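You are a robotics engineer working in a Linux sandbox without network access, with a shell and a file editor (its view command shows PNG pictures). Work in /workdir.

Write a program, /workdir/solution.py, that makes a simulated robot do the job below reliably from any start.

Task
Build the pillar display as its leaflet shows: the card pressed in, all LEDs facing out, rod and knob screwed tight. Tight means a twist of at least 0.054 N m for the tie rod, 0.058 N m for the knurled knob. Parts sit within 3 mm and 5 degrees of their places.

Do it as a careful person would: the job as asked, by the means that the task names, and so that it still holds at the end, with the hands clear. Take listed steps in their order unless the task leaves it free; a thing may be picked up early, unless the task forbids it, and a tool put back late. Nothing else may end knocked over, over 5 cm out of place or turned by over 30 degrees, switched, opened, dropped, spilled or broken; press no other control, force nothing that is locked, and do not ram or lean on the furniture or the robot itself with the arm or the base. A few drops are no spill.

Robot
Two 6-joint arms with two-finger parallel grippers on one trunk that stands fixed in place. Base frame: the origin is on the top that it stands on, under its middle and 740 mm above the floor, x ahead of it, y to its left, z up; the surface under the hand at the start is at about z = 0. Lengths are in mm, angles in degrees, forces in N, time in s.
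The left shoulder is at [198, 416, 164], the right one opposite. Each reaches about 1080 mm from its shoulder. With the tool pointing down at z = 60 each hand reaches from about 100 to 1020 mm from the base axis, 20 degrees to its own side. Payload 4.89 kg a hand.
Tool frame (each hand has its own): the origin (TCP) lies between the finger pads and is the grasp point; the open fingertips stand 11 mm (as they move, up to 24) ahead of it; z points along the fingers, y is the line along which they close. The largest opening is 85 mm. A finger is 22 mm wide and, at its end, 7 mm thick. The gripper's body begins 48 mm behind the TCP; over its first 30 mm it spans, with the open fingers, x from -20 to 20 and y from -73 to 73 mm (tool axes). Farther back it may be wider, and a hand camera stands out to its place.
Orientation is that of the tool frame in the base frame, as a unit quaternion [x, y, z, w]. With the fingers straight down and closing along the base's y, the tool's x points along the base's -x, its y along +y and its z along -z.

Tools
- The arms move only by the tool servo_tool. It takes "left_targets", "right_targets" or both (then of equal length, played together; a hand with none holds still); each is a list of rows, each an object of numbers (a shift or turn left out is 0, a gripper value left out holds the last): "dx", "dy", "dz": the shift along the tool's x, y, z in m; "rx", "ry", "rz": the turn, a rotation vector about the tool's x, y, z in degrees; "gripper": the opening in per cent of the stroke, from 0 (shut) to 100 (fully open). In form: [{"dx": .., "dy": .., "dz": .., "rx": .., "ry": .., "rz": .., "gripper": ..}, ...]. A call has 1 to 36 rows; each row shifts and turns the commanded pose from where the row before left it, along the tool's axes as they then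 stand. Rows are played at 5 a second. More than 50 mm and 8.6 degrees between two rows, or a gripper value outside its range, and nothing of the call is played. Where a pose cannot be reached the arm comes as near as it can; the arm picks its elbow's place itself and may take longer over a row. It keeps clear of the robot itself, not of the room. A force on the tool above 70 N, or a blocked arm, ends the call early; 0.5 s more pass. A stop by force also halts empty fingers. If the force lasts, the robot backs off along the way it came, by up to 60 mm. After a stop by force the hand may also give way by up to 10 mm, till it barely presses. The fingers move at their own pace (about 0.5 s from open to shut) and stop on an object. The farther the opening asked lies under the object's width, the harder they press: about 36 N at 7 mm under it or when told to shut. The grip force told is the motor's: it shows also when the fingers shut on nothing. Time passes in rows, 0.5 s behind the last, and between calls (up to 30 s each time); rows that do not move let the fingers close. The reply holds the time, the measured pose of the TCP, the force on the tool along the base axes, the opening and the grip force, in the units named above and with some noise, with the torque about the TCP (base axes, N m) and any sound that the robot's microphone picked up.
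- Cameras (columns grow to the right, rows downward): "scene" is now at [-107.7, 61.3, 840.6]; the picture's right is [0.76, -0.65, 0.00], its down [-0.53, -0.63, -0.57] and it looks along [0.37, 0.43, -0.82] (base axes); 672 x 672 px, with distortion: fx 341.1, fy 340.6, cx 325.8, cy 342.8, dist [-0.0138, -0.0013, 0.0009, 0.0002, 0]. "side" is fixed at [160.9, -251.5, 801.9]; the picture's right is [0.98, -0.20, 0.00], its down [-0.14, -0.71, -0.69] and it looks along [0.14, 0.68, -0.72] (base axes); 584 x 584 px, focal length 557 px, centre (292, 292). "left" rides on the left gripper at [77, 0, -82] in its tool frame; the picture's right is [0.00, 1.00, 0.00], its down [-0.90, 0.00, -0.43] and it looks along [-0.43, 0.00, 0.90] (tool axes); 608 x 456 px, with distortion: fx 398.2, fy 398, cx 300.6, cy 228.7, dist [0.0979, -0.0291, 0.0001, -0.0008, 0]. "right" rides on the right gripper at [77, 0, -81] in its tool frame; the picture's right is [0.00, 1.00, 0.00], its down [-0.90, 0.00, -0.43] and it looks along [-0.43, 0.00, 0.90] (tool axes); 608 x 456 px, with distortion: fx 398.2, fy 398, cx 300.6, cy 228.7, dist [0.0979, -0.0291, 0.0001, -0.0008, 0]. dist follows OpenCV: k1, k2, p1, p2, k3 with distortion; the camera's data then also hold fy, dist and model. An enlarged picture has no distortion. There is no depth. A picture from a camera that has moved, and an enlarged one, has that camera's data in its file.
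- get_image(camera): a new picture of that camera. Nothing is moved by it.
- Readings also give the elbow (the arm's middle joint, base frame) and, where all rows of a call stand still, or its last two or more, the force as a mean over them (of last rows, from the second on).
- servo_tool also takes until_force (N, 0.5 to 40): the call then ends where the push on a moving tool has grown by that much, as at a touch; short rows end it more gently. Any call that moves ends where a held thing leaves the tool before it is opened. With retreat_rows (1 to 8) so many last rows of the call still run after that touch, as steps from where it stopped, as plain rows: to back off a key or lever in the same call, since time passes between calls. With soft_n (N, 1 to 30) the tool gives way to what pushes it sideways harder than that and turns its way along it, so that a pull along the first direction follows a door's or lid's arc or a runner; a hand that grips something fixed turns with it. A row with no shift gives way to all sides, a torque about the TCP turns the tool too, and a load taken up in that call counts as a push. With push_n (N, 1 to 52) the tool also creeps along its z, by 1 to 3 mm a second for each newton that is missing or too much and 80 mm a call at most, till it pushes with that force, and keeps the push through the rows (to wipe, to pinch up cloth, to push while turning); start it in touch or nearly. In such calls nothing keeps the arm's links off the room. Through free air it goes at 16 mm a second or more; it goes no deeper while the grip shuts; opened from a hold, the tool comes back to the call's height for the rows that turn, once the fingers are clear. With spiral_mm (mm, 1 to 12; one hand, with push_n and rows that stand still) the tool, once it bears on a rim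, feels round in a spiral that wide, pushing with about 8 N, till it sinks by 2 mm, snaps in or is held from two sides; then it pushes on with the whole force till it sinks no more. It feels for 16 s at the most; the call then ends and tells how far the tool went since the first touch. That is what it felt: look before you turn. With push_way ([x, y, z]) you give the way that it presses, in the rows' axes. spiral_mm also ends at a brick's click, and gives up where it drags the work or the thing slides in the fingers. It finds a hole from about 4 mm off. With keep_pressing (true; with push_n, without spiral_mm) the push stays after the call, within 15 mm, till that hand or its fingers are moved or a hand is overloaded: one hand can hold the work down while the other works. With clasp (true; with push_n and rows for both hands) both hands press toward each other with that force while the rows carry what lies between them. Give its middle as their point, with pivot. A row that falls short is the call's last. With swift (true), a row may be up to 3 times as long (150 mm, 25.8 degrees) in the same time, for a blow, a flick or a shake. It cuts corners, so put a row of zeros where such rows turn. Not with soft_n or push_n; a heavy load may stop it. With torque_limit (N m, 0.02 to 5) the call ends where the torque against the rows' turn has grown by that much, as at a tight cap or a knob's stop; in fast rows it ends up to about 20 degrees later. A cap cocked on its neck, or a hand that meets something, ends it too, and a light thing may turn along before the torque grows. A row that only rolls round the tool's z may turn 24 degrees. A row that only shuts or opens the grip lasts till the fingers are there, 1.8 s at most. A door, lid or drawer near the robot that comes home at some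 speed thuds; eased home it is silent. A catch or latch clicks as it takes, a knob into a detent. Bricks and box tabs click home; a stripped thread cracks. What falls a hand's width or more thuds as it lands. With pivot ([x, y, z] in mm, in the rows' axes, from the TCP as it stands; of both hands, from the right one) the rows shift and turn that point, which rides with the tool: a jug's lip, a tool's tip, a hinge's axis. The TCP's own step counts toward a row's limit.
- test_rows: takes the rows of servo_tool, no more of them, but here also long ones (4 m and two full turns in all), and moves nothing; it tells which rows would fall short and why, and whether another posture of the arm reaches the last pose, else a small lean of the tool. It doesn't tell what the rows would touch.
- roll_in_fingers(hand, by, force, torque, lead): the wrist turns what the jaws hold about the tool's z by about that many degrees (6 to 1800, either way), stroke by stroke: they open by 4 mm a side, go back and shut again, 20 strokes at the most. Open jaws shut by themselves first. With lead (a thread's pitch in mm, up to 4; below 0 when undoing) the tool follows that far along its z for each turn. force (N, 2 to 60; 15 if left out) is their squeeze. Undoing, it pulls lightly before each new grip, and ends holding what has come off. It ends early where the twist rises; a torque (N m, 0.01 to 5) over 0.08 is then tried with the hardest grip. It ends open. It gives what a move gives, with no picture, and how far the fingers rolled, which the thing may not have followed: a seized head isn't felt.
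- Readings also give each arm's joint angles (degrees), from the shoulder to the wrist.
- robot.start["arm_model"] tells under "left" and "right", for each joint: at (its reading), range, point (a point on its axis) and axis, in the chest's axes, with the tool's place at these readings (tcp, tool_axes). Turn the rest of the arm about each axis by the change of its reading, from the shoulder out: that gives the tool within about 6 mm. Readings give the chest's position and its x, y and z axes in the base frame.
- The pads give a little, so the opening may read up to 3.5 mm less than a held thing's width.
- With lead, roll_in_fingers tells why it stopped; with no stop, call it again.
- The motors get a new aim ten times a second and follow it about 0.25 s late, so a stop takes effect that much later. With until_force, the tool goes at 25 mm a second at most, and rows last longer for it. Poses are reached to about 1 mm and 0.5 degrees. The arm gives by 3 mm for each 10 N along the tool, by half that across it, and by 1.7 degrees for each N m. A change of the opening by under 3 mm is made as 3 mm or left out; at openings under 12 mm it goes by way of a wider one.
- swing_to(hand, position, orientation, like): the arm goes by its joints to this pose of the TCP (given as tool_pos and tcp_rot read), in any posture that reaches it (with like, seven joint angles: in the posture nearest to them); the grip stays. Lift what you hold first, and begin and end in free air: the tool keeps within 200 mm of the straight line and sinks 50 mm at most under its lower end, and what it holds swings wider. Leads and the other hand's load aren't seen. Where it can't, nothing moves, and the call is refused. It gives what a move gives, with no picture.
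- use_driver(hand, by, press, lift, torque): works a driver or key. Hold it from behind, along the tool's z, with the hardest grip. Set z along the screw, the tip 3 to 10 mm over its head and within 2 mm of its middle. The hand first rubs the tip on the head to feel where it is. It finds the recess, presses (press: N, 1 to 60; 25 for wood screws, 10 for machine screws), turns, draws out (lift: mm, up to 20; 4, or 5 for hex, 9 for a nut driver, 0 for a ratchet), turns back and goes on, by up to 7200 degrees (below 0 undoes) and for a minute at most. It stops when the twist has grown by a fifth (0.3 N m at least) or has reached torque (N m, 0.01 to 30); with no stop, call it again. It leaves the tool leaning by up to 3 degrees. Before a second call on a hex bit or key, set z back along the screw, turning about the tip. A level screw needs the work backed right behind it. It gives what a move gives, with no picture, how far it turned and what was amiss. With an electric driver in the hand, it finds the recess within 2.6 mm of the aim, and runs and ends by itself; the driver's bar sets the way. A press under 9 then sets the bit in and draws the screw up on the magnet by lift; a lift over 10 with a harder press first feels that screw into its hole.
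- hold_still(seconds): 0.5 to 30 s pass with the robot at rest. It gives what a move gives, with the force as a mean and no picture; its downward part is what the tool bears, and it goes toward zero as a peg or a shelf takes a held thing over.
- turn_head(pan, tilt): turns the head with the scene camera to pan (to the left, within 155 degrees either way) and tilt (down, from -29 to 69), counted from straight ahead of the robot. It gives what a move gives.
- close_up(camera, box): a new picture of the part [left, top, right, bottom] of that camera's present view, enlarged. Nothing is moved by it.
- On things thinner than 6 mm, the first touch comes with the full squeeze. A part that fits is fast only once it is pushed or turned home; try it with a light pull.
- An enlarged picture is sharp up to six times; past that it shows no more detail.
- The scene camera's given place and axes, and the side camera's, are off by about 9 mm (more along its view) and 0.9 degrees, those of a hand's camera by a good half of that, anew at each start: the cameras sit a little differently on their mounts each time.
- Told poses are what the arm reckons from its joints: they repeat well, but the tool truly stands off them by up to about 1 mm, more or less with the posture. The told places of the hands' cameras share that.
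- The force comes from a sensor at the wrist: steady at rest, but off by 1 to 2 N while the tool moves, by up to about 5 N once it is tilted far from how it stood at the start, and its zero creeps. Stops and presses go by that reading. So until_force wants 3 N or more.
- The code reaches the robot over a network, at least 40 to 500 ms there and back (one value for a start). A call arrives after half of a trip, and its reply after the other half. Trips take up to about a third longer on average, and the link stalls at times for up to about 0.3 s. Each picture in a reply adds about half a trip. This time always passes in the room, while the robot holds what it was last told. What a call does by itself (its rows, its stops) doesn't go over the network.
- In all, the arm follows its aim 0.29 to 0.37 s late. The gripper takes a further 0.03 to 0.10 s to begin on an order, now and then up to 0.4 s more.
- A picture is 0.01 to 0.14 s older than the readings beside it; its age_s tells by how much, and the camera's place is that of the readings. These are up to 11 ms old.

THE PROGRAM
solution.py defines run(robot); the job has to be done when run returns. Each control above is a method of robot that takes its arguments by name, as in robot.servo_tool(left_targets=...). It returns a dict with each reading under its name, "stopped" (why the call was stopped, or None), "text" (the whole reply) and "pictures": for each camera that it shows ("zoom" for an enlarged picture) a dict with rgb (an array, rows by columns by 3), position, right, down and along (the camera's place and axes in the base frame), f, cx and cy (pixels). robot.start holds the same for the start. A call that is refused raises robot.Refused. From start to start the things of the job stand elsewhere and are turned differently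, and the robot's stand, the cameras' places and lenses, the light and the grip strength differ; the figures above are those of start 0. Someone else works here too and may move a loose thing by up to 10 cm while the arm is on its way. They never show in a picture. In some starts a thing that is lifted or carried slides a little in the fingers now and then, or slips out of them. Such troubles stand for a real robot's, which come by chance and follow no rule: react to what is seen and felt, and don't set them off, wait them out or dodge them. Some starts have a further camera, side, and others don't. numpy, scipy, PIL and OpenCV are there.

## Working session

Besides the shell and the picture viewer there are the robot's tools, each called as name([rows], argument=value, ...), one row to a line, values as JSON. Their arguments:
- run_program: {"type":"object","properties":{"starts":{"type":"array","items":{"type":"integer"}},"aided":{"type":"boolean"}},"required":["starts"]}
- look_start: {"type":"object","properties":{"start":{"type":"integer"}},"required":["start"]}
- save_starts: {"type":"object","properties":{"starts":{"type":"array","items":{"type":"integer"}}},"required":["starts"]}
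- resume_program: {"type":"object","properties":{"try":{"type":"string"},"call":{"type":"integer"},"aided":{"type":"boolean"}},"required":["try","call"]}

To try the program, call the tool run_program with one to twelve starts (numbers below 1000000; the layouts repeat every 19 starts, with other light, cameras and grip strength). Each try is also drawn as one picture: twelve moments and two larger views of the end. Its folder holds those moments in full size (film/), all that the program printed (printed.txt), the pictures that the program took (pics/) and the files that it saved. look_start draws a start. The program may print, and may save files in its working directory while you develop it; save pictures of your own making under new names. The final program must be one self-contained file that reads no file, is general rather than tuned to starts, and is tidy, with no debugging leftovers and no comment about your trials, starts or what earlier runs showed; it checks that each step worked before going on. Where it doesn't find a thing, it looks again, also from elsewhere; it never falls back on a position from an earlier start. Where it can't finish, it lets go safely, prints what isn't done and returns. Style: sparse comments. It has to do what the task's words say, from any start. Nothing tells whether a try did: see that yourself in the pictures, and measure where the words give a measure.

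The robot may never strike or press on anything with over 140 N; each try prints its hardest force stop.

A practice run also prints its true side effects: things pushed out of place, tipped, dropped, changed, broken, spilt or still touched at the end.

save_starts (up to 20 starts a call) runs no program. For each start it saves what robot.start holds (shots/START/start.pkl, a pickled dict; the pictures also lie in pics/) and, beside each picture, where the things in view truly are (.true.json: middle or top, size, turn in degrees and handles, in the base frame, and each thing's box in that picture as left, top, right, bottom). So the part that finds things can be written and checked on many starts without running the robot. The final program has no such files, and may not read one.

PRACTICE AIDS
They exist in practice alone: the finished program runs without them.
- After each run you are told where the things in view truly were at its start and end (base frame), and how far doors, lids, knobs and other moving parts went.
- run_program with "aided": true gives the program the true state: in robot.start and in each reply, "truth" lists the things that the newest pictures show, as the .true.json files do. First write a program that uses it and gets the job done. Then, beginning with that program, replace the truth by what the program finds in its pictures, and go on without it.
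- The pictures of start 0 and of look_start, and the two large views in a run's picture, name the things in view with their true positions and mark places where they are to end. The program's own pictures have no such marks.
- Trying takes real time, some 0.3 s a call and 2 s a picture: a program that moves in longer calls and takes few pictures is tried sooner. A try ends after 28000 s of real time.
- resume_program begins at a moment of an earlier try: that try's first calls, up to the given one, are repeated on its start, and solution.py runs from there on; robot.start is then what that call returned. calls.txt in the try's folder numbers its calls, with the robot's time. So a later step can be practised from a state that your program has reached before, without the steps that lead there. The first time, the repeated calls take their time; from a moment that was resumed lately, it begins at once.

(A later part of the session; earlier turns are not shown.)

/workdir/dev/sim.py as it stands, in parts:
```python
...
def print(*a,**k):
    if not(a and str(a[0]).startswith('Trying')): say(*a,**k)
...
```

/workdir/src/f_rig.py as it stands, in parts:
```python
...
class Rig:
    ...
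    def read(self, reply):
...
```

run_program(starts=[105,106,107,108,109])

```text
start 105: the program ran to its end; ended at 1509 s after 625 calls; force stops 0; side effects: none; picture: runs/050_start105/film.png
truly, at the start (base frame, mm): pillar base middle [300.0, 470.0, 21.0], turned -92.0 degrees; corner post middle [280.0, 762.0, 75.0], turned -91.0 degrees; corner post middle [279.0, 707.0, 75.0], turned -91.0 degrees; corner post middle [344.0, 761.0, 75.0], turned -91.0 degrees; corner post middle [343.0, 706.0, 75.0], turned -91.0 degrees; narrow led module middle [237.0, 284.0, 64.0], turned -94.0 degrees; narrow led module middle [291.0, 280.0, 64.0], turned -94.0 degrees; narrow led module middle [345.0, 277.0, 64.0], turned -94.0 degrees; narrow led module middle [399.0, 274.0, 64.0], turned -94.0 degrees; pillar cap middle [343.0, 129.0, 13.0], turned -83.0 degrees; player card middle [343.0, 651.0, 34.0], turned -91.0 degrees; tie rod middle [276.0, 654.0, 83.0], turned -91.0 degrees; knurled knob middle [416.0, 445.0, 9.0], turned 126.0 degrees; carrying handle middle [471.0, -70.0, 26.0], turned -90.0 degrees; side lock middle [409.0, -38.0, 16.0], turned -90.0 degrees; lock holder middle [435.0, -70.0, 7.0], turned -90.0 degrees
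truly, at the end (base frame, mm): pillar base middle [300.0, 470.0, 21.0], turned -92.0 degrees; corner post middle [336.0, 431.0, 85.0], turned 178.0 degrees; corner post middle [339.0, 506.0, 85.0], turned -91.0 degrees; corner post middle [261.0, 434.0, 85.0], turned -2.0 degrees; corner post middle [264.0, 509.0, 85.0], turned -91.0 degrees; narrow led module middle [338.0, 469.0, 94.0], turned 88.0 degrees; narrow led module middle [301.0, 507.0, 94.0], turned 177.0 degrees; narrow led module middle [299.0, 432.0, 94.0], turned -1.0 degrees; narrow led module middle [263.0, 471.0, 94.0], turned -92.0 degrees; pillar cap middle [300.0, 470.0, 161.0], turned -2.0 degrees; player card middle [317.0, 469.0, 65.0], turned 88.0 degrees; tie rod middle [300.0, 470.0, 105.0], turned -126.0 degrees; knurled knob middle [300.0, 470.0, 183.0], turned 92.0 degrees; module holder middle [334.0, 277.0, 14.0], turned -93.0 degrees; post holder middle [311.0, 706.0, 14.0], turned -91.0 degrees; pillar leaflet middle [585.0, 597.0, 133.0], turned -99.0 degrees
Trying again: the card has slid in the fingers.
Trying again: the card has slid in the fingers.
Trying again: the card has slid in the fingers.
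Trying again: the card left the fingers.
The pillar display is built.

start 106: the program ran to its end; ended at 1160 s after 423 calls; force stops 0; side effects: none; picture: runs/050_start106/film.png
truly, at the start (base frame, mm): pillar base middle [299.0, 527.0, 21.0], turned 90.0 degrees; corner post middle [291.0, 751.0, 75.0], turned -93.0 degrees; corner post middle [288.0, 696.0, 75.0], turned -93.0 degrees; corner post middle [355.0, 748.0, 75.0], turned -93.0 degrees; corner post middle [352.0, 693.0, 75.0], turned -93.0 degrees; narrow led module middle [232.0, 381.0, 64.0], turned -98.0 degrees; narrow led module middle [285.0, 374.0, 64.0], turned -98.0 degrees; narrow led module middle [339.0, 366.0, 64.0], turned -98.0 degrees; narrow led module middle [392.0, 359.0, 64.0], turned -98.0 degrees; pillar cap middle [97.0, 219.0, 13.0], turned -119.0 degrees; player card middle [349.0, 638.0, 34.0], turned -93.0 degrees; tie rod middle [282.0, 643.0, 83.0], turned -93.0 degrees; knurled knob middle [406.0, 491.0, 9.0], turned -46.0 degrees; pillar leaflet middle [575.0, 575.0, 133.0], turned -90.0 degrees; carrying handle middle [421.0, -20.0, 26.0], turned -90.0 degrees; side lock middle [359.0, 12.0, 16.0], turned -90.0 degrees
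truly, at the end (base frame, mm): pillar base middle [299.0, 527.0, 21.0], turned 90.0 degrees; corner post middle [336.0, 489.0, 85.0], turned 179.0 degrees; corner post middle [336.0, 565.0, 85.0], turned -90.0 degrees; corner post middle [261.0, 490.0, 85.0], turned 179.0 degrees; corner post middle [261.0, 565.0, 85.0], turned -90.0 degrees; narrow led module middle [337.0, 527.0, 94.0], turned 90.0 degrees; narrow led module middle [299.0, 565.0, 94.0], turned 179.0 degrees; narrow led module middle [298.0, 489.0, 94.0], turned -1.0 degrees; narrow led module middle [261.0, 528.0, 94.0], turned -90.0 degrees; pillar cap middle [299.0, 527.0, 161.0], turned 90.0 degrees; player card middle [282.0, 526.0, 65.0], turned 90.0 degrees; tie rod middle [299.0, 527.0, 105.0], turned -85.0 degrees; knurled knob middle [299.0, 527.0, 183.0], turned -115.0 degrees; module holder middle [307.0, 367.0, 14.0], turned -96.0 degrees; post holder middle [321.0, 695.0, 14.0], turned -93.0 degrees; pillar leaflet middle [576.0, 575.0, 133.0], turned -90.0 degrees
Trying again: the rod has slid in the fingers.
Trying again: the rod stands otherwise than it was thought to.
Trying again: no arm can bring the rod to the base.
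Trying again: the left arm has no free path.
The pillar display is built.

start 107: the program ran to its end; ended at 1130 s after 379 calls; force stops 0; side effects: none; picture: runs/050_start107/film.png
truly, at the start (base frame, mm): pillar base middle [404.0, 484.0, 21.0], turned 161.0 degrees; corner post middle [322.0, 741.0, 75.0], turned -85.0 degrees; corner post middle [326.0, 686.0, 75.0], turned -85.0 degrees; corner post middle [386.0, 746.0, 75.0], turned -85.0 degrees; corner post middle [390.0, 692.0, 75.0], turned -85.0 degrees; narrow led module middle [256.0, 305.0, 64.0], turned -94.0 degrees; narrow led module middle [309.0, 301.0, 64.0], turned -94.0 degrees; narrow led module middle [363.0, 298.0, 64.0], turned -94.0 degrees; narrow led module middle [417.0, 294.0, 64.0], turned -94.0 degrees; pillar cap middle [558.0, 236.0, 13.0], turned -104.0 degrees; player card middle [395.0, 637.0, 34.0], turned -85.0 degrees; tie rod middle [328.0, 633.0, 83.0], turned -85.0 degrees; knurled knob middle [227.0, 392.0, 9.0], turned -148.0 degrees; pillar leaflet middle [625.0, 555.0, 133.0], turned -90.0 degrees; carrying handle middle [471.0, -70.0, 26.0], turned -90.0 degrees; side lock middle [409.0, -38.0, 16.0], turned -90.0 degrees
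truly, at the end (base frame, mm): pillar base middle [404.0, 484.0, 21.0], turned 161.0 degrees; corner post middle [381.0, 532.0, 85.0], turned -109.0 degrees; corner post middle [452.0, 508.0, 85.0], turned -110.0 degrees; corner post middle [428.0, 437.0, 85.0], turned 161.0 degrees; corner post middle [357.0, 461.0, 85.0], turned -109.0 degrees; narrow led module middle [417.0, 520.0, 94.0], turned 161.0 degrees; narrow led module middle [440.0, 472.0, 94.0], turned 71.0 degrees; narrow led module middle [393.0, 449.0, 94.0], turned -19.0 degrees; narrow led module middle [369.0, 497.0, 94.0], turned -109.0 degrees; pillar cap middle [405.0, 485.0, 161.0], turned -19.0 degrees; player card middle [398.0, 469.0, 65.0], turned 161.0 degrees; tie rod middle [404.0, 484.0, 105.0], turned -108.0 degrees; knurled knob middle [404.0, 484.0, 183.0], turned 38.0 degrees; pillar leaflet middle [625.0, 555.0, 133.0], turned -90.0 degrees; module holder middle [352.0, 298.0, 14.0], turned -93.0 degrees; post holder middle [358.0, 689.0, 14.0], turned -85.0 degrees
Trying again: the cap stands otherwise than it was thought to.
The pillar display is built.

start 108: the program ran to its end; ended at 1000 s after 356 calls; force stops 0; side effects: none; picture: runs/050_start108/film.png
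truly, at the start (base frame, mm): pillar base middle [210.0, 121.0, 21.0], turned -27.0 degrees; corner post middle [395.0, 304.0, 75.0], turned -89.0 degrees; corner post middle [396.0, 249.0, 75.0], turned -89.0 degrees; corner post middle [459.0, 305.0, 75.0], turned -89.0 degrees; corner post middle [460.0, 250.0, 75.0], turned -89.0 degrees; narrow led module middle [303.0, -74.0, 64.0], turned -87.0 degrees; narrow led module middle [357.0, -71.0, 64.0], turned -87.0 degrees; narrow led module middle [411.0, -68.0, 64.0], turned -87.0 degrees; narrow led module middle [465.0, -65.0, 64.0], turned -87.0 degrees; pillar cap middle [197.0, -219.0, 13.0], turned -175.0 degrees; player card middle [462.0, 195.0, 34.0], turned -89.0 degrees; tie rod middle [395.0, 195.0, 83.0], turned -89.0 degrees; knurled knob middle [454.0, 117.0, 9.0], turned 18.0 degrees; pillar leaflet middle [622.0, 137.0, 133.0], turned -91.0 degrees; post holder middle [428.0, 249.0, 14.0], turned -89.0 degrees; module holder middle [384.0, -70.0, 14.0], turned -87.0 degrees
truly, at the end (base frame, mm): pillar base middle [210.0, 121.0, 21.0], turned -27.0 degrees; corner post middle [260.0, 137.0, 85.0], turned -117.0 degrees; corner post middle [226.0, 70.0, 85.0], turned -118.0 degrees; corner post middle [159.0, 105.0, 85.0], turned -118.0 degrees; corner post middle [194.0, 171.0, 85.0], turned -117.0 degrees; narrow led module middle [192.0, 87.0, 94.0], turned -28.0 degrees; narrow led module middle [244.0, 103.0, 94.0], turned 62.0 degrees; narrow led module middle [227.0, 155.0, 94.0], turned 152.0 degrees; narrow led module middle [176.0, 138.0, 94.0], turned -118.0 degrees; pillar cap middle [209.0, 121.0, 161.0], turned -118.0 degrees; player card middle [218.0, 136.0, 65.0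], turned -27.0 degrees; tie rod middle [210.0, 121.0, 105.0], turned -69.0 degrees; knurled knob middle [210.0, 121.0, 183.0], turned 37.0 degrees; post holder middle [429.0, 249.0, 14.0], turned -88.0 degrees; module holder middle [385.0, -69.0, 14.0], turned -87.0 degrees; pillar leaflet middle [622.0, 137.0, 133.0], turned -91.0 degrees
Trying again: the rack stands otherwise than it was thought to.
Trying again: the knob has to be looked at again.
The pillar display is built.

start 109: the program ran to its end; ended at 1089 s after 359 calls; force stops 0; side effects: none; picture: runs/050_start109/film.png
truly, at the start (base frame, mm): pillar base middle [218.0, 65.0, 21.0], turned -93.0 degrees; corner post middle [197.0, 319.0, 75.0], turned -77.0 degrees; corner post middle [209.0, 266.0, 75.0], turned -77.0 degrees; corner post middle [259.0, 334.0, 75.0], turned -77.0 degrees; corner post middle [272.0, 280.0, 75.0], turned -77.0 degrees; narrow led module middle [132.0, -146.0, 64.0], turned -64.0 degrees; narrow led module middle [181.0, -122.0, 64.0], turned -64.0 degrees; narrow led module middle [229.0, -98.0, 64.0], turned -64.0 degrees; narrow led module middle [278.0, -74.0, 64.0], turned -64.0 degrees; pillar cap middle [174.0, -307.0, 13.0], turned 175.0 degrees; player card middle [284.0, 227.0, 34.0], turned -77.0 degrees; tie rod middle [218.0, 213.0, 83.0], turned -77.0 degrees; knurled knob middle [364.0, -294.0, 9.0], turned 134.0 degrees; pillar leaflet middle [475.0, 24.0, 133.0], turned -97.0 degrees; carrying handle middle [421.0, -470.0, 26.0], turned -90.0 degrees; side lock middle [359.0, -438.0, 16.0], turned -90.0 degrees
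truly, at the end (base frame, mm): pillar base middle [218.0, 65.0, 21.0], turned -93.0 degrees; corner post middle [258.0, 101.0, 85.0], turned -3.0 degrees; corner post middle [179.0, 29.0, 85.0], turned -93.0 degrees; corner post middle [254.0, 26.0, 85.0], turned -92.0 degrees; corner post middle [182.0, 104.0, 85.0], turned -93.0 degrees; narrow led module middle [217.0, 27.0, 94.0], turned -2.0 degrees; narrow led module middle [180.0, 66.0, 94.0], turned -93.0 degrees; narrow led module middle [256.0, 63.0, 94.0], turned 87.0 degrees; narrow led module middle [220.0, 102.0, 94.0], turned 177.0 degrees; pillar cap middle [218.0, 65.0, 161.0], turned -93.0 degrees; player card middle [235.0, 65.0, 65.0], turned -93.0 degrees; tie rod middle [218.0, 65.0, 105.0], turned -88.0 degrees; knurled knob middle [218.0, 65.0, 183.0], turned 102.0 degrees; module holder middle [205.0, -110.0, 14.0], turned -64.0 degrees; pillar leaflet middle [475.0, 24.0, 133.0], turned -97.0 degrees; post holder middle [240.0, 273.0, 14.0], turned -77.0 degrees
Trying again: the rack stands otherwise than it was thought to.
Trying again: the knob stands otherwise than it was thought to.
The pillar display is built.
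```

```bash
cd /workdir; cat dev/chk.py | head -30; for s in 105 106; do echo == $s; grep -v " spot \| cal \| orient " runs/050_start$s/log.txt | awk '/choose post/{exit} {print}' | cut -c1-200 | sed -n 8,130p; done
```

```text
import sys,glob,re
for d in sorted(glob.glob(f'/workdir/runs/{sys.argv[1]}*')):
    print('==',d.split('/')[-1])
    L=open(d+'/log.txt').read().splitlines(); prev=''
    for l in L:
        w=l.split(); k=w[1]; nums=lambda s:[float(x) for x in re.findall(r'-?\d+\.?\d*',s)]
        B=re.findall(r'\[([^\]]*)\]',l); s=re.search(r' s=([\d.]+)',l); s=float(s.group(1)) if s else 1
        T=re.search(r'TRUE \[([^\]]*)\] tilt (\d+)',l); bad=T and (max(map(abs,nums(T.group(1))))>3.0 or int(T.group(2))>3)
        show= k in('trouble','dropped','room','far','near','found','slide','INJECT','STOP','CRASH','pin2') and not (k=='room' and '[0. 0.] [0. 0.]' in l) \
          or k=='survey' and min(nums(l)[-5:])<0.86 or k=='eye' and float(w[-1])>0.3 or k=='look' and s<0.55 or k in('seated','pin') and (s<0.42 or bad) and not (k=='pin' and '-0.' in w[3]) \
          or k=='hand' and (w[3]=='2' or bad) or k=='over' and '[0 0]' not in l and '[0 0]' in prev or k=='card' and w[2] in ('25','38') or k=='leaflet' and 'None' in l \
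          or k=='choose' and w[5]!='base' or k=='pull' and float(w[-1])<3 or k=='there' and s<0.35 or k=='seize' and w[3]=='True'
        if k=='over': prev=l
        if k=='trouble' and 'injected' in l or k=='dropped' and 'INJECT' in last: show=False
        last=l
        if show:
            l=re.sub(r' n=\d+ s=[\d.]+ \[[^\]]*\]','',l) if k in('hand',) else re.sub(r'(s=[\d.]+) \[[^\]]*\]',r'\1',l)
            l=re.sub(r'(\d\.\d)\d+',r'\1',l) if k in('hand','found','pin','pin2','over','seize') else l
            print(re.sub(r'\[ ','[',re.sub(r' +',' ',l))[:130])
    print('rolls',[int(float(re.search(r'([\d.]+) \[',l).group(1))) for l in L if ' roll ' in l],'locates',sum(' locate ' in l for l in L),'hops',sum(' over ' in l and '[0 0]' not in l for l in L),'end',L[-1][:40])
== 105
112 leaflet [586. 602. -98.]
112 room [14.97 -0.91] [0. 0.]
122 look rack 0.67 n=69 s=0.68 [ 0.22 -0.58 -0.3   0.    0.   -0.01] #8
126 pin module 0.93 [1.47 1.17 0.59 0.58 0.15 0.14]  n=153 s=0.55 [1.53 0.93 0.59 0.58 0.15 0.14] #9
126 pin module -0.85 [  -1.59    1.25    0.26    0.21    1.12 -179.53]  n=143 s=0.59 [ 1.65 -0.95  0.26 -0.72  0.13  0.46] #10
132 seize module False 13.2 [ 0.05  0.07  0.4  -0.06  0.13  0.17] [-0.48 -0.67  0.89]
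137 slide rack [14.97 -0.91] [16.8 -0.6]
143 look rack 0.65 n=69 s=0.66 [ 0.87 -1.    0.39  0.    0.    0.43] #11
143 room [0. 0.] [0. 0.]
143 choose card left 3.4 base [ 0. 17. 36.] 7 22
159 look holder 0.64 n=88 s=0.77 [ 0.57 -0.85 -0.71  0.    0.    0.04] #12
164 pin card 0.00 [-1.67  1.28 -0.   -0.25  0.08 -0.06]  n=134 s=0.80 [-1.64  1.39 -0.   -0.25  0.08 -0.06] #13
170 seize card False 7.3 [-0.31 -0.08 -0.74  0.11  0.02 -0.11] [-1.91  0.2   0.98]
173 hand card 1 [-0.57  0.01 -0.23  0.    0.51 -0.  ]  n=113 s=0.00 [0. 0. 0. 0. 0. 0.] #14
177 look base 0.75 n=210 s=0.82 [ 1.   -0.09  0.7   0.    0.    0.08] #15
177 hand card 1 [ 0.21 -0.    0.06 -0.   -0.54  0.  ]  n=115 s=0.00 [0. 0. 0. 0. 0. 0.] #16
182 over card [0 0] [ 0.11  0.45 11.52  0.04  0.13 -0.07]
185 touch card True [-0.33  1.01  5.22  0.12  0.05 -0.09] [ 0.  -0.5  1.3] 
185 there base n=184 s=0.81 [ 0.02  0.02 -0.23  0.11  0.01 -0.04] #17
187 card 15 5.4 None [0.4 0.  0.3]
190 pull 0.27 0.33
192 over card [1.8 0. ] [-0.04 -0.89  9.52  0.04  0.13 -0.07]
195 touch card True [ 1.74 -0.19  4.72  0.04  0.13 -0.07] [ 0.2 -0.6  1.4] 
197 card 15 5.2 None [0.1 0.1 0.7]
200 pull 0.41 0.26
203 over card [-1.8  0. ] [ 0.25 -0.81  9.48  0.32 -0.35  0.45]
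205 touch card True [-1.48 -0.7   4.42 -0.05  0.07 -0.14] [ 0.6 -0.3  1.1] 
207 card 15 4.9 None [ 0.6 -0.4  0.8]
209 card 24 2.6 None [-0.2  0.4  0.8]
212 pull 0.55 0.7200000000000001
215 trouble the card has slid in the fingers
220 look holder 0.90 n=70 s=0.95 [0.25 1.19 1.09 0.   0.   0.14] #18
220 hand card 1 [ 3.71 -0.    2.61 -0.   -5.34 -0.  ]  n=111 s=0.00 [0. 0. 0. 0. 0. 0.] #19
223 hand card 2 [ 0.3   0.   -0.16 -0.   -0.7  -0.  ]  n=111 s=0.00 [0. 0. 0. 0. 0. 0.] #20
228 over card [0 0] [ 0.8  -0.69 29.14  0.14  0.01 -0.01]
231 touch card True [ 0.13 -0.87 17.55 -0.09  0.1   0.12] [-0.8  0.4  0.8] 
231 there holder n=50 s=0.93 [ 0.2  -0.12 -0.79  0.02  0.15 -0.05] #21
234 over card [1.8 0. ] [ 0.08  0.68 26.65 -0.01  0.02  0.1 ]
237 touch card True [ 1.79  0.4  21.95 -0.01  0.02  0.1 ] [ 0.3 -0.4  0.4] 
240 over card [-1.8  0. ] [ 0.17 -0.52 26.53 -0.02 -0.06 -0.39]
243 touch card True [-2.53 -1.05 10.61 -0.   -0.23 -0.31] [-0.8 -0.3  1.7] 
250 seated card  n=133 s=0.53 [ 1.36 -1.23  0.02 -0.05 -0.03  0.55] #22
250 choose card left 4.0 base [ 0. 17. 36.] 7 22
250 trouble spread 8.725510180254233 -2.1457789552804742
261 look holder 0.68 n=88 s=0.79 [-0.5  -0.66 -0.93  0.    0.    0.03] #23
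267 pin card 0.00 [-1.31 -0.95  0.19 -0.13  0.06  0.9 ]  n=133 s=0.60 [-1.29 -0.89  0.19 -0.13  0.06  0.9 ] #24
273 seize card False 7.3 [ 0.01  0.53  0.35 -0.04 -0.04  0.02] [-0.01 -0.68  1.08]
275 hand card 1 [-1.79 -0.03  5.14  0.    2.51  0.  ]  n=115 s=0.00 [0. 0. 0. 0. 0. 0.] #25
278 hand card 2 [-1.73 -0.03  5.29  0.    2.62  0.  ]  n=115 s=0.00 [0. 0. 0. 0. 0. 0.] #26
282 look base 0.82 n=209 s=0.85 [-0.03  0.03 -0.27  0.    0.   -0.01] #27
282 hand card 1 [ 0.08 -0.   -1.2   0.   -0.08 -0.  ]  n=111 s=0.00 [0. 0. 0. 0. 0. 0.] #28
287 over card [0 0] [ 0.12  0.02 11.9   0.03  0.22  0.03]
289 touch card True [-0.16  0.19 -0.6   0.1   0.3   0.02] [ 0.  -0.1  0.6] 
289 there base n=175 s=0.82 [-0.02 -0.23  1.13  0.09 -0.01 -0.05] #29
292 pull 0.86 0.85
295 over card [1.8 0. ] [ 0.24 -0.01  9.05  0.04 -0.45  0.03]
296 touch card True [ 1.85 -0.22 -0.95  0.04 -0.45  0.03] [ 0.  -0.5  0.9] 
299 pull 0.55 0.5700000000000001
302 over card [-1.8  0. ] [ 0.63  0.4   9.6  -0.06  0.3   0.05]
305 touch card True [-1.97  0.37 -0.8  -0.06  0.3   0.05] [-0.7 -0.9  0.9] 
307 pull 0.58 0.58
310 over card [-0.9  1.6] [ 0.12 -0.41  9.06  0.12 -0.37  0.02]
313 touch card True [-0.61  1.13  5.97  0.18 -0.11 -0.08] [-0.7 -1.4  1.5] 
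314 card 15 5.7 None [-0.3 -0.8  1.2]
317 pull 0.79 1.1
320 over card [-0.9 -1.6] [-0.11  0.56  9.78  0.27 -0.02 -0.01]
323 touch card True [-0.76 -0.75 -1.31  0.09  0.13 -0.06] [-0.7 -0.2  1.1] 
325 pull 0.36 0.97
328 over card [0.9 1.6] [-0.15 -0.89  9.68 -0.17  0.04 -0.18]
332 touch card True [ 0.27  0.82  5.99 -0.17  0.12  0.31] [-0.7 -0.7  1.6] 
333 card 15 5.4 None [-2.6 -3.4  5.2]
336 pull 0.09 0.0
339 over card [ 0.9 -1.6] [-0.04 -0.37  9.66  0.15 -0.27 -0.24]
342 touch card True [ 0.6  -0.84 -1.31 -0.19  0.05 -0.26] [-0.3 -0.3  1.2] 
345 pull 0.66 0.96
347 over card [3.6 0. ] [-0.27 -0.51  9.99 -0.01  0.12  0.29]
349 touch card True [ 3.34 -0.71 -1.21 -0.01  0.12  0.29] [ 0.2 -0.1  1.1] 
352 pull 0.66 0.5900000000000001
355 over card [-3.6  0. ] [ 0.39  0.04  9.29  0.05  0.14 -0.3 ]
357 touch card True [-3.6  -0.08 -1.71  0.05  0.14 -0.3 ] [-0.8 -0.6  1. ] 
360 pull 0.56 0.44000000000000006
362 over card [2.9 2.1] [-0.09  0.46  9.77  0.33 -0.2   0.31]
365 touch card True [ 2.91  2.58  6.39 -0.01  0.12  0.29] [-0.1 -0.4  1.1] 
367 card 15 5.8 None [-0.4 -0.5  0.6]
370 pull 0.08 0.04
372 over card [-2.9  2.1] [-0.1   0.26  9.58 -0.01  0.04 -0.21]
375 touch card True [-2.92  2.48  6.08 -0.01  0.04 -0.21] [-0.1 -0.4  1.1] 
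377 card 15 5.5 None [-0.1 -0.4  0.7]
379 pull 0.27 0.14
382 over card [-2.9 -2.1] [ 0.42 -0.43  9.67 -0.26 -0.21 -0.25]
385 touch card True [-2.47 -2.8   5.47 -0.3  -0.12  0.01] [-0.3 -0.2  0.5] 
386 card 15 4.7 None [-0.1 -0.2  0.5]
389 pull 0.21 -0.26
392 over card [ 2.9 -2.1] [-0.54 -0.34  9.58 -0.14  0.04 -0.02]
395 touch card True [ 2.7  -2.36  4.79 -0.07  0.12 -0.03] [ 0.2 -0.5  1.2] 
396 card 15 4.2 None [ 0.  -0.3  0.5]
399 pull 0.17 0.21000000000000002
402 over card [1.1 3.4] [-0.07  0.65  9.39 -0.07  0.12 -0.03]
405 touch card True [ 0.79  4.27  4.5  -0.07  0.28 -0.03] [-0.2 -1.   1.4] 
407 card 15 3.8 None [-0.2 -0.2 -0.1]
409 card 24 1.3 None [-0.5  0.1  0.5]
412 pull 0.06 -0.07
415 trouble the card has slid in the fingers
419 look holder 0.69 n=79 s=0.84 [ 0.78  0.53  1.11  0.    0.   -0.01] #30
419 hand card 1 [-2.44 -0.06  5.43  0.    3.72 -0.  ]  n=111 s=0.00 [0. 0. 0. 0. 0. 0.] #31
421 hand card 2 [ 1.08 -0.06  3.44 -0.   -1.45 -0.  ]  n=111 s=0.00 [0. 0. 0. 0. 0. 0.] #32
427 over card [0 0] [-0.01 -0.76 28.33  0.16 -0.06 -0.26]
431 touch card True [-0.12 -0.68  4.14  0.33  0.01  0.21] [0.8 0.  1.1] 
431 there holder n=48 s=0.88 [ 0.16 -0.23 -0.67  0.01  0.22 -0.03] #33
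439 seated card  n=136 s=0.61 [-0.15 -1.18 -0.48 -0.53  0.08  0.3 ] #34
439 choose card left 4.2 base [ 0. 17. 36.] 7 22
439 trouble spread 8.290439789316622 -2.9268267360872278
449 look holder 0.64 n=88 s=0.77 [-0.26 -0.43 -0.97  0.    0.   -0.09] #35
455 pin card 0.00 [-0.35 -1.44 -0.07 -0.52  0.02  0.43]  n=136 s=0.59 [-0.34 -1.22 -0.07 -0.52  0.02  0.43] #36
461 seize card False 7.3 [ 1.11  0.42  0.24 -0.05  0.02 -0.04] [ 1.67 -0.15  0.82]
463 hand card 1 [ 1.17 -0.08  6.07 -0.   -1.36 -0.  ]  n=119 s=0.00 [0. 0. 0. 0. 0. 0.] #37
465 hand card 2 [ 1.   -0.08  6.27 -0.   -1.08 -0.  ]  n=119 s=0.00 [0. 0. 0. 0. 0. 0.] #38
469 look base 0.84 n=207 s=0.87 [ 0.18 -0.06  0.74  0.    0.    0.02] #39
469 hand card 1 [ 1.14 -0.    4.38 -0.   -1.94  0.  ]  n=112 s=0.00 [0. 0. 0. 0. 0. 0.] #40
472 hand card 2 [ 1.14 -0.    4.38 -0.   -1.94 -0.  ]  n=112 s=0.00 [0. 0. 0. 0. 0. 0.] #41
478 over card [0 0] [-0.73 -0.11 11.91 -0.13  0.04 -0.22]
480 touch card True [-0.98  0.02  1.61 -0.21 -0.04 -0.21] [ 0.1 -0.6  1.6] 
480 there base n=183 s=0.82 [-0.01 -0.2  -0.32  0.12  0.03 -0.05] #42
== 106
123 leaflet [582. 581. -90.]
123 room [44.56 -6.26] [0. 0.]
130 look rack 0.79 n=70 s=0.95 [ 0.45  0.45  0.03  0.    0.   -0.02] #8
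135 pin module 0.96 [ 0.16  0.11  0.29  0.08 -0.02  0.53]  n=164 s=0.64 [ 0.15  0.07  0.29  0.08 -0.02  0.53] #9
135 pin module -0.94 [   2.19    0.02    0.08    0.      0.07 -179.34]  n=164 s=0.57 [-2.19  0.    0.08 -0.05  0.    0.66] #10
142 seize module False 13.1 [ 0.16 -0.5  -0.2  -0.01 -0.    0.04] [-0.17  0.53 -0.28]
148 slide rack [44.56 -6.26] [47.8 -5.3]
154 look rack 0.79 n=69 s=0.95 [ 1.35 -2.84  0.21  0.    0.    0.75] #11
154 room [0. 0.] [0. 0.]
154 choose card left 8.3 base [ 0. 17. 36.] 7 16
164 look holder 0.89 n=75 s=0.95 [-0.39 -0.06  0.44  0.    0.    0.02] #12
170 pin card 0.00 [ 0.29  1.18 -0.09 -0.2  -0.15  0.08]  n=140 s=0.80 [ 0.23  1.27 -0.09 -0.2  -0.15  0.08] #13
176 seize card False 6.9 [-0.66  0.22 -0.41 -0.05  0.08 -0.05] [-1.9   0.07 -0.14]
179 hand card 1 [ 0.34  0.   -0.78 -0.   -0.56  0.  ]  n=125 s=0.00 [0. 0. 0. 0. 0. 0.] #14
187 look base 0.94 n=217 s=0.96 [ 0.45 -0.47  0.3   0.    0.   -0.02] #15
187 hand card 1 [-0.65  0.    0.3   0.    0.8  -0.  ]  n=124 s=0.00 [0. 0. 0. 0. 0. 0.] #16
193 over card [0 0] [ 0.19 -0.14 11.72  0.05 -0.15 -0.08]
195 touch card True [ 0.74 -0.06  1.47  0.13 -0.39 -0.09] [ 0.9  1.5 -5.4] 
195 there base n=133 s=0.90 [ 0.02  0.02  0.19 -0.13  0.03  0.07] #17
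198 card 15 -0.6 snap [0.5 1.3 0.3]
200 card -0.9 [0.4 0.5 1.1]
203 choose rod left 1.8 base [ 0.  0. 26.] 12 0
208 look holder 0.93 n=84 s=0.95 [ 0.52  1.24 -0.4   0.    0.    0.34] #18
213 pin rod 0.00 [ 1.44  1.25  0.43  2.19 -2.63 -0.  ]  n=99 s=0.74 [ 0.2   0.    0.15  0.   -0.06  0.  ] #19
221 seize rod False 12.0 [-0.13 -0.08  0.28  0.03  0.25 -0.22] [0.06 0.41 0.27]
223 hand rod 1 [  0.5   -0.72 -19.98  -0.    -0.64  -0.  ]  n=86 s=0.00 [0. 0. 0. 0. 0. 0.] #20
226 hand rod 2 [  0.36  -0.72 -19.96  -0.    -0.6   -0.  ]  n=86 s=0.00 [0. 0. 0. 0. 0. 0.] #21
226 trouble the rod has slid in the fingers
231 look holder 0.90 n=74 s=0.94 [-0.19 -0.01  0.53  0.    0.   -0.01] #22
231 hand rod 1 [-0.31  0.01  0.09  0.    0.14  0.  ]  n=149 s=0.00 [0. 0. 0. 0. 0. 0.] #23
236 over rod [0 0] [ 1.37  0.77 29.03  0.31  0.18  0.25]
239 touch rod True [-1.1   1.19  1.81  0.26  0.29  0.14] [0.2 1.1 0.4] 
239 there holder n=59 s=0.94 [-0.27  0.17 -0.32  0.03 -0.09  0.05] #24
243 seated rod  n=154 s=0.50 [-0.94  0.27 -0.23 -0.04  0.02  0.  ] #25
243 choose rod left 3.0 base [ 0.  0. 26.] 12 0
248 look holder 0.92 n=84 s=0.94 [-0.01 -0.07 -0.33  0.    0.    0.01] #26
253 pin rod 0.00 [ 2.6  -0.11  0.45  0.06 -5.85 -0.  ]  n=95 s=0.74 [ 0.04 -0.14  0.09 -0.04  0.01  0.  ] #27
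253 trouble the rod stands otherwise than it was thought to
253 room [14.88 -1.9 ] [0. 0.]
260 look rack 0.79 n=69 s=0.95 [-0.12  0.17  0.02  0.    0.   -0.01] #28
265 pin module 1.01 [-0.19 -0.39  0.23  0.04  0.05 -0.07]  n=174 s=0.63 [-0.17 -0.41  0.23  0.04  0.05 -0.07] #29
265 pin module -0.92 [   1.78   -0.4     0.09   -0.08    0.08 -179.99]  n=173 s=0.60 [-1.81  0.42  0.09 -0.05 -0.05  0.01] #30
271 seize module False 13.1 [-0.27 -0.57  0.31  0.05 -0.14  0.25] [ 0.31  1.02 -0.36]
276 slide rack [14.88 -1.9 ] [16.4 -1.4]
282 look rack 0.79 n=69 s=0.95 [ 0.89 -2.82  0.28  0.    0.    0.68] #31
282 room [0. 0.] [0. 0.]
282 trouble no arm can bring the rod to the base
282 choose rod left 0.4 base [ 0.  0. 26.] 12 0
290 look holder 0.86 n=88 s=0.90 [-0.07 -0.17  0.29  0.    0.    0.06] #32
295 pin rod 0.00 [ 0.66 -0.31 -0.15 -0.22 -0.27 -0.  ]  n=94 s=0.69 [ 0.16 -0.13 -0.07 -0.08 -0.09  0.  ] #33
303 seize rod False 12.0 [-0.37 -0.33  1.07 -0.08  0.25  0.02] [0.96 0.55 0.69]
305 hand rod 1 [-1.37  1.21  0.64  0.7   0.7  -0.  ]  n=86 s=0.00 [0. 0. 0. 0. 0. 0.] #34
307 hand rod 2 [-1.38  1.22  0.56  0.68  0.68  0.  ]  n=86 s=0.00 [0. 0. 0. 0. 0. 0.] #35
313 look base 0.57 n=268 s=0.67 [ 0.08  0.26 -0.2   0.    0.    0.04] #36
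313 hand rod 1 [ 0.21 -0.21  0.02 -0.1  -0.1   0.  ]  n=86 s=0.00 [0. 0. 0. 0. 0. 0.] #37
318 over rod [0 0] [ 0.44 -0.41 12.39  0.11 -0.09 -0.09]
321 touch rod True [ 0.14 -0.01  7.19  0.11 -0.09 -0.09] [0.7 0.6 0.6] 
321 there base n=220 s=0.71 [-0.42 -0.04  0.37  0.25  0.24 -0.11] #38
327 turned 6.6 [ 1.22  1.53 -0.08]
329 pull -2.95 4.8999999999999995
400 roll None 900.0 [299.  526.4 147.9] None 0.36598700792356953
460 roll None 900.0 [299.  526.1 144.3] None 0.3575290265514269
483 roll the twist at the wrist rose to the torque asked for 193.0 [298.9 526.7 143.6] None -0.18823654417517066
494 roll the twist at the wrist rose to the torque asked for 1.0 [298.8 526.7 143.6] None -0.24197774086309268
```

```bash
cd /workdir; grep -v " spot \| cal \| orient " runs/050_start105/log.txt | awk '/choose rod/{exit} $1>=478{print}' | cut -c1-170; cat dev/show.py; python3 dev/show.py 050_start105 13 14 17 24 25 29; grep -n "'card'" -A6 src/a_shapes.py | head -60
```

```text
478 over card [0 0] [-0.73 -0.11 11.91 -0.13  0.04 -0.22]
480 touch card True [-0.98  0.02  1.61 -0.21 -0.04 -0.21] [ 0.1 -0.6  1.6] 
480 there base n=183 s=0.82 [-0.01 -0.2  -0.32  0.12  0.03 -0.05] #42
482 card 15 1.9 None [-0.3 -0.1  0.7]
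484 card 24 -1.3 None [0.1 0.  0.4]
486 pull 0.32 0.010000000000000009
490 trouble the card has slid in the fingers
492 look base 0.85 n=209 s=0.87 [ 0.06  0.04 -0.41  0.    0.   -0.  ] #43
492 hand card 1 [-1.8  -0.   -1.29  0.    2.78  0.  ]  n=102 s=0.00 [0. 0. 0. 0. 0. 0.] #44
495 hand card 2 [-0.47 -0.   -2.12  0.    0.53 -0.  ]  n=102 s=0.00 [0. 0. 0. 0. 0. 0.] #45
501 over card [0 0] [-0.22 -0.25 11.39 -0.04 -0.18 -0.24]
503 touch card True [-1.05  0.39  1.01  0.04  0.06 -0.25] [0.5 3.3 2.4] 
503 there base n=182 s=0.81 [-0.29 -0.12  1.09  0.1   0.02 -0.04] #46
505 card 15 -3.8 None [0.7 5.4 1.6]
507 card 24 -4.3 None [-0.7  4.8  3.3]
510 pull 3.97 1.9700000000000002
514 shield 1.7
517 dropped card [321.52 471.37  27.44]
520 trouble the card left the fingers
541 follow holder 0.93 [-1.48  0.6   1.66  0.    0.   -0.29]
541 follow cap 0.82 [ 9.42  4.71 -0.07  0.    0.   -1.35]
541 follow knob 0.81 [ 8.27 -0.41  0.    0.    0.    0.  ]
541 far card [322. 471.] 0.59 0.59 0.58 #47
562 near card 0.48  #48
562 found card None True 0 [319.65 480.94  43.85 -95.24 -22.13  20.09] 
562 choose card left 30.2 None [420. 520.   3.] 40 55
579 pin2 card 0.42 [-0.49 -0.09  0.   -0.27 -0.48  2.84]  n=198 s=0.71 [-0.28 -0.13 -0.08  0.    0.    0.  ] #49
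585 seize card False 39.9 [-0.09  0.38 -0.01 -0.2  -0.01  0.08] [1.61 0.76 0.5 ]
592 hand card 1 [ 0.   -0.25  0.   -0.   -0.   -0.  ]  n=159 s=0.00 [0. 0. 0. 0. 0. 0.] #50
597 over card [0 0] [-0.03 -4.72 -0.05  0.11  0.13  0.13]
598 touch card True [ 0.07 -0.42 -0.15  0.11  0.13  0.13] [1.  0.3 0.8] 
601 seated card  n=202 s=0.70 [ 0.09  0.76 -0.12 -0.02  0.78  0.16] #51
622 follow knob 0.82 [2.43 0.07 0.   0.   0.   0.  ]
622 far card [420. 520.] 0.74 0.74 0.73 #52
645 near card 0.59  #53
645 found card None True 0 [420.54 519.91   3.5  -90.     0.71  -0.71] 
645 choose card left 17.9 base [ 0. 17. 36.] 40 35
660 pin2 card 0.40 [ 0.13 -0.    0.02 -0.    0.02  0.  ]  n=192 s=0.70 [ 0.77 -1.65 -0.74  0.    0.    0.  ] #54
666 seize card False 39.9 [ 0.05  0.23  0.67 -0.03  0.1  -0.13] [ 1.9   1.54 -0.82]
676 look base 0.79 n=213 s=0.84 [-0.89  0.2   0.41  0.    0.   -0.14] #55
676 hand card 1 [-0.   0.   0.3 -0.  -0.   0. ]  n=137 s=0.00 [0. 0. 0. 0. 0. 0.] #56
682 over card [0. 0.] [-0.06 -0.61 12.15  0.08 -0.11  0.13]
684 touch card True [-0.33 -0.31  0.76  0.07  0.36  0.11] [ 0.2  2.  -4.3] 
684 there base n=129 s=0.82 [-0.1   0.22 -0.58 -0.02  0.16 -0.03] #57
687 card 15 -0.5 snap [-0.6  1.5 -0.2]
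689 card -0.9 [-1.2  1.   0.7]
import sys,glob; sys.path.insert(0,'/workdir/dev')
from mont import mont
run=sys.argv[1]; fs=[glob.glob(f'/workdir/runs/{run}*/dbg/{int(n):03d}_*.jpg')[0] for n in sys.argv[2:]]
mont(fs,'/tmp/a.png',min(len(fs),3 if len(fs)>4 else 2),1.0 if len(fs)<=4 else 0.85)
142:    'card': Shape(
143-        [box(20, 1, 7, 59), box(16, 1, 0, 7), box(13, 3.5, 34, 52)],
144-        edges=slab(20, 1, 7, 59) + outline(16, 1, 0) + slab(13, 3.5, 34, 52)),
145-    'rod': Shape(rounds=[(5.95, 7.1, 123), (3, 125.2, 155.5), (2.1, 155.5, 157.1), (3, 0, 6)]),
146-    'post': Shape(
147-        [box(7.5, 7.5, 0, 141)],
148-        edges=uprights(7.5, 7.5, 2, 139) + cross(141, 6.65, 3, 3.55) + cross(1.4, 7.5, 2.1, 3.55)),
--
160:    'card': [shift(0, 17, 35.5)],
161-    'rod': [shift(z=26.5)],
162-    'post': [shift(37.5 * i, 37.5 * j, 14) for i, j in CORNERS],
163-    'module': [turn(z=a) @ shift(0, -37.5, 34) for a in (0, 90, 180, 270)],
164-    'cap': [shift(z=148.5)],
165-    'knob': [shift(z=174.5)],
166-}
--
168:STROKE = {'card': 6.5, 'rod': 7.5, 'post': 20, 'module': 121, 'cap': 35, 'knob': 9}
169-# Turns about its own axis that leave a part the same.
170:TURNS = {'card': (0,), 'post': range(0, 360, 90), 'module': (0,), 'cap': range(0, 360, 90),
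171-         'rod': range(0, 360, 45), 'knob': range(0, 360, 45)}
172:ORDER = ('card', 'rod') + ('post',) * 4 + ('module',) * 4 + ('cap', 'knob')
173-
174-
175-class Thing:
176-    """A thing that lies on the table (no parent) or rides on another thing or in a hand."""
177-
178-    def __init__(self, kind, local, parent=None):
--
238:    parts = [Thing('card', shift(55, 32, 4), holder), Thing('rod', shift(54, -33, 4), holder)]
239-    parts += [Thing('post', shift(x, y, 4), holder) for x, y in POST_HOLES]
240-    return parts + [Thing('module', shift(0, y, 4), rack) for y in RACK_SLOTS]
241-
242-
243-def box_distances(points, T, boxes):
244-    """Signed distance from each point to the nearest of the boxes at pose T."""
```

View /tmp/a.png

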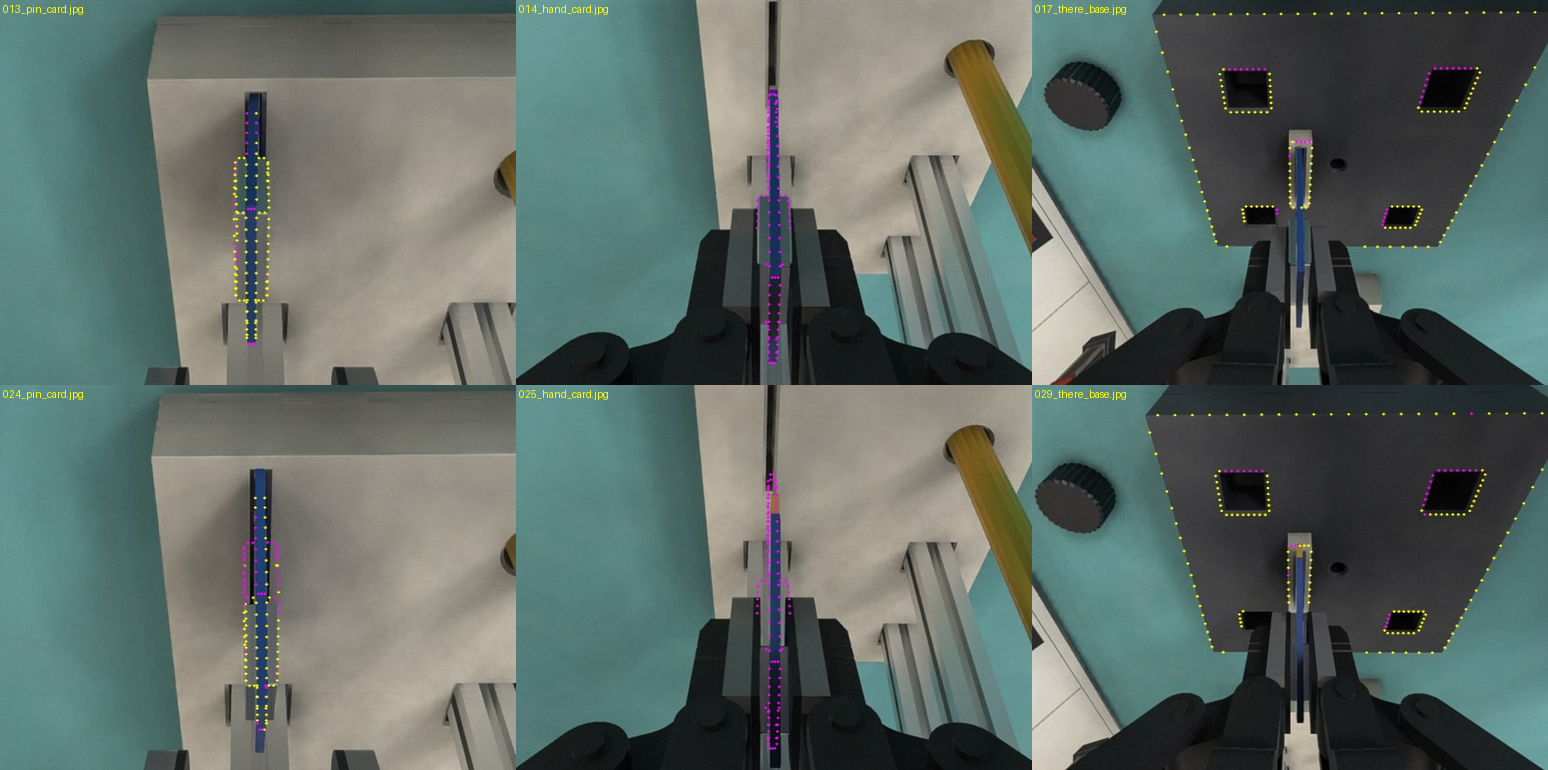

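```bash
cd /workdir; cat > /tmp/st.py <<'E'
import glob,re,sys,collections,numpy as np
R=collections.defaultdict(list)
for d in sorted(glob.glob('runs/0[345]*')):
    try: L=open(d+'/log.txt').read().splitlines()
    except: continue
    par=None; seq=None
    for i,l in enumerate(L):
        w=l.split()
        if w[1]=='choose': par=w[5]
        if w[1]=='trouble': par=None
        if w[1]=='over' and par=='base':
            hop=re.findall(r'\[([^\]]*)\]',l)[0].split()
            if all(float(h)==0 for h in hop): seq=[]; R[w[2]].append((d,seq))
            o=[float(x) for x in re.findall(r'\[([^\]]*)\]',l)[1].split()]
        if w[1]=='touch' and par=='base' and seq is not None:
            t=[float(x) for x in re.findall(r'\[([^\]]*)\]',l)[0].split()]; seq.append((o[:2],t[:3]))
for k,v in R.items():
    print(k,len(v),collections.Counter(len(s) for d,s in v))
for d,s in R['card']:
    print(d[5:],' | '.join(f'{t[0]:.1f} {t[1]:.1f} h{t[2]:.1f}' for o,t in s[:7]))
E
python3 /tmp/st.py; sed -n 118,141p src/a_shapes.py; grep -n "def hanging" -A48 src/ee_stray.py
```

```text
class Shape:
    """Boxes, round pieces (radius, foot, top), the edges that show in pictures and how rough these are."""

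    def __init__(self, boxes=(), rounds=(), edges=(), rough=0.3):
        self.boxes = np.array(list(boxes) + [box(r, r, a, b) for r, a, b in rounds])
        self.screens = np.array(list(boxes) + [box(0.7 * r, 0.7 * r, a, b) for r, a, b in rounds])
        self.rounds, self.rough = rounds, rough
        self.edges = np.array(edges, float).reshape(-1, 2, 3)
        self.bounds = np.array([self.boxes[:, 0].min(0), self.boxes[:, 1].max(0)])
        self.height = self.bounds[1, 2]


CORNERS = ((1, 1), (-1, 1), (-1, -1), (1, -1))
POST_HOLES = ((0, -32), (0, 32), (-55, -32), (-55, 32))
RACK_SLOTS = (-81, -27, 27, 81)

SHAPES = {
    'base': Shape(
        [box(65, 65, 0, 34), box(20.1, 4.5, 34, 42, y=17)],
        edges=outline(65, 65, 34) + outline(20.1, 4.5, 42, y=17)
        + [e for i, j in CORNERS for e in outline(8.95, 8.95, 34, 37.5 * i, 37.5 * j)]),
    'holder': Shape([box(80, 55, 0, 28)], edges=outline(80, 55, 28) + outline(80, 55, 0)),
    'rack': Shape([box(50, 105, 0, 28)], edges=outline(50, 105, 28) + outline(50, 105, 0)),
332:def hanging(views, part, arm):
333-    """The pose of a held part that best fits the pictures, if it may have slid down and swung between the pads."""
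334-    before, frame = part.T, pad_frame(arm)
335-    tips = apply(arm.T, lattice((-11, 11), (0,), (fingertip(arm.opening),)))
336-    least, most = -5, part.corners()[:, 2].max() - tips[:, 2].min()
337-    if part.kind == 'rod':
338-        least, most = (most - 36, most) if arm.opening < 9 else (least, most - 33)
339-    firm, found = abs(arm.opening - arm.gripped) < 0.8, []
340-    tall = part.shape.height > 100 or part.kind == 'card' and arm.opening < 30  # else a swing does not show
341-    grid = np.array([(0, 0, z, 0, 0.4 * a, 0) for z in np.arange(-3, 3, 0.5) for a in range(-25 * tall, 25 * tall + 1)])
342-    for view in views:
343-        view.told = views[-1].told
344-    for anchor in np.arange(least, max(most, 1) + 2, 6.0):
345-        ghost = Thing(part.kind, raised(before, -anchor))
346-        matches = [m for m in (Match(view, [ghost], frame) for view in views) if len(m.points) >= 5]
347-        if firm and (part.kind != 'module' or anchor < 8):
348-            refine(matches, (0, 1, 0, 0.7, 0, 1), (1.2, 0.6))
349-        else:
350-            refine(matches, (0, 1, 0, 2, 0, 2), (2.5, 1.2, 0.6))
351-        slide, swing = np.abs(anchor - grid[:, 2]), np.abs(grid[:, 4])
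352-        score = firm * (0.03 * (slide < 1.1) * (swing < 0.7) - 0.002 * slide)
353-        score -= 0.02 * swing ** 2 / (2 + slide + arm.slid)
354-        for m in matches:
355-            strength = m.view.strength(np.array([m.pixels(x + m.x) for x in grid]), m.normals(), 1.25)
356-            crossing = np.abs(m.tangents[:, 1]) > 0.7
357-            fit = strength[:, crossing].sum(1) / (crossing.sum() + 3) + 0.7 * strength[:, ~crossing].mean(1)
358-            if part.kind == 'module' and arm.opening < 30:
359-                fit += steps_explained(m, ghost, grid)
360-            score += fit / len(matches)
361-        found += [(score.max(), frame @ twist(grid[score.argmax()]) @ inv(frame) @ ghost.T)] if matches else []
362-    ghost = Thing(part.kind, max(found, key=lambda f: f[0], default=(0, before))[1])
363-    matches = [Match(view, [ghost], frame, along=frame[:3, 1]) for view in views]
364-    refine(matches, (0.4 * tall, 0, 1, 0, 0.5 * tall, 0), (1.2, 0.6))
365-    return matches[-1].change @ ghost.T
366-
367-
368-def swung(view, part, arm):
369-    """The pose of the held cap, which may swing far between the pads."""
370-    frame, found = pad_frame(arm), []
371-    for slide, swing in itertools.product((0, 6, 12), sorted(range(-36, 37, 6), key=abs)):
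372-        ghost = Thing(part.kind, frame @ shift(z=-slide) @ turn(y=swing) @ inv(frame) @ part.T)
373-        for sigma, reaches in ((3, (4, 2.5, 1.2)), (0.5, (1.2, 0.6)))[not found:]:
374-            match = Match(view, [ghost], frame).refine((sigma, 1, sigma, 0.7, sigma, 1), reaches)
375-            ghost.local = match.change @ ghost.T
376-        found.append((match.support() + 0.17 * (not found), ghost.T))
377-        if found[-1][0] > 0.8:
378-            break
379-    return max(found, key=lambda f: f[0])[1]Traceback (most recent call last):
  File "/tmp/st.py", line 14, in <module>
    o=[float(x) for x in re.findall(r'\[([^\]]*)\]',l)[1].split()]
                         ~~~~~~~~~~~~~~~~~~~~~~~~~~~~~^^^
IndexError: list index out of range
```

```bash
cd /workdir; sed -i "s#runs/0\[345\]\*')#runs/04*')+glob.glob('runs/05*')+glob.glob('runs/03[5-9]*')#" /tmp/st.py; python3 /tmp/st.py
```

```text
Traceback (most recent call last):
  File "/tmp/st.py", line 14, in <module>
    o=[float(x) for x in re.findall(r'\[([^\]]*)\]',l)[1].split()]
                         ~~~~~~~~~~~~~~~~~~~~~~~~~~~~~^^^
IndexError: list index out of range
```

```bash
cd /workdir; sed -i "s#+glob.glob('runs/03\[5-9\]\*')##; s#^            o=\[float.*#            o=[0,0]#" /tmp/st.py; python3 /tmp/st.py
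```

```text
card 31 Counter({1: 26, 3: 3, 5: 1, 2: 1})
rod 24 Counter({1: 24})
post 101 Counter({1: 101})
module 92 Counter({1: 84, 2: 4, 5: 1, 15: 1, 3: 1, 4: 1})
cap 22 Counter({1: 21, 17: 1})
knob 18 Counter({1: 16, 2: 1, 4: 1})
040_start58 -0.3 0.2 h2.6
040_start64 0.4 0.3 h2.9
040_start68 0.4 -0.2 h1.6
040_start71 0.7 0.6 h1.2
040_start73 0.2 -0.4 h5.6 | 2.6 0.9 h5.3 | -1.4 0.2 h1.1
040_start78 -0.9 -0.4 h1.5
040_start81 0.1 -0.1 h3.2
043_start58 -0.0 0.6 h7.8 | 1.8 -0.4 h7.5 | -2.0 -0.6 h7.3 | -0.9 2.0 h7.0 | -0.9 -2.2 h-1.0
043_start58 0.2 0.2 h6.5
043_start68 0.5 -0.4 h0.1
043_start71 0.6 0.5 h2.9
043_start78 -0.3 -0.0 h3.8
043_start79 0.1 -0.3 h3.2
043_start80 -0.7 -0.1 h5.2 | 2.1 -0.2 h6.8 | -1.9 0.3 h6.3
043_start80 -0.1 -0.2 h2.9
044_start100 0.3 -0.0 h2.9
044_start101 -0.0 -0.1 h1.9
044_start102 0.2 0.2 h1.6
044_start103 -0.4 0.0 h2.5
044_start104 0.0 -0.1 h1.9
045_start58 -0.4 0.1 h1.1
045_start68 0.4 -0.4 h1.3
045_start71 0.8 0.5 h6.7 | -0.0 1.5 h4.0
045_start79 0.6 0.3 h2.8
049_start78 -0.0 -0.6 h1.6
050_start105 -0.3 1.0 h5.2 | 1.7 -0.2 h4.7 | -1.5 -0.7 h4.4
050_start105 -0.3 -0.3 h0.8
050_start106 0.7 -0.1 h1.5
050_start107 -0.5 0.1 h1.0
050_start108 0.2 -0.1 h1.9
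050_start109 0.5 0.3 h1.3
```

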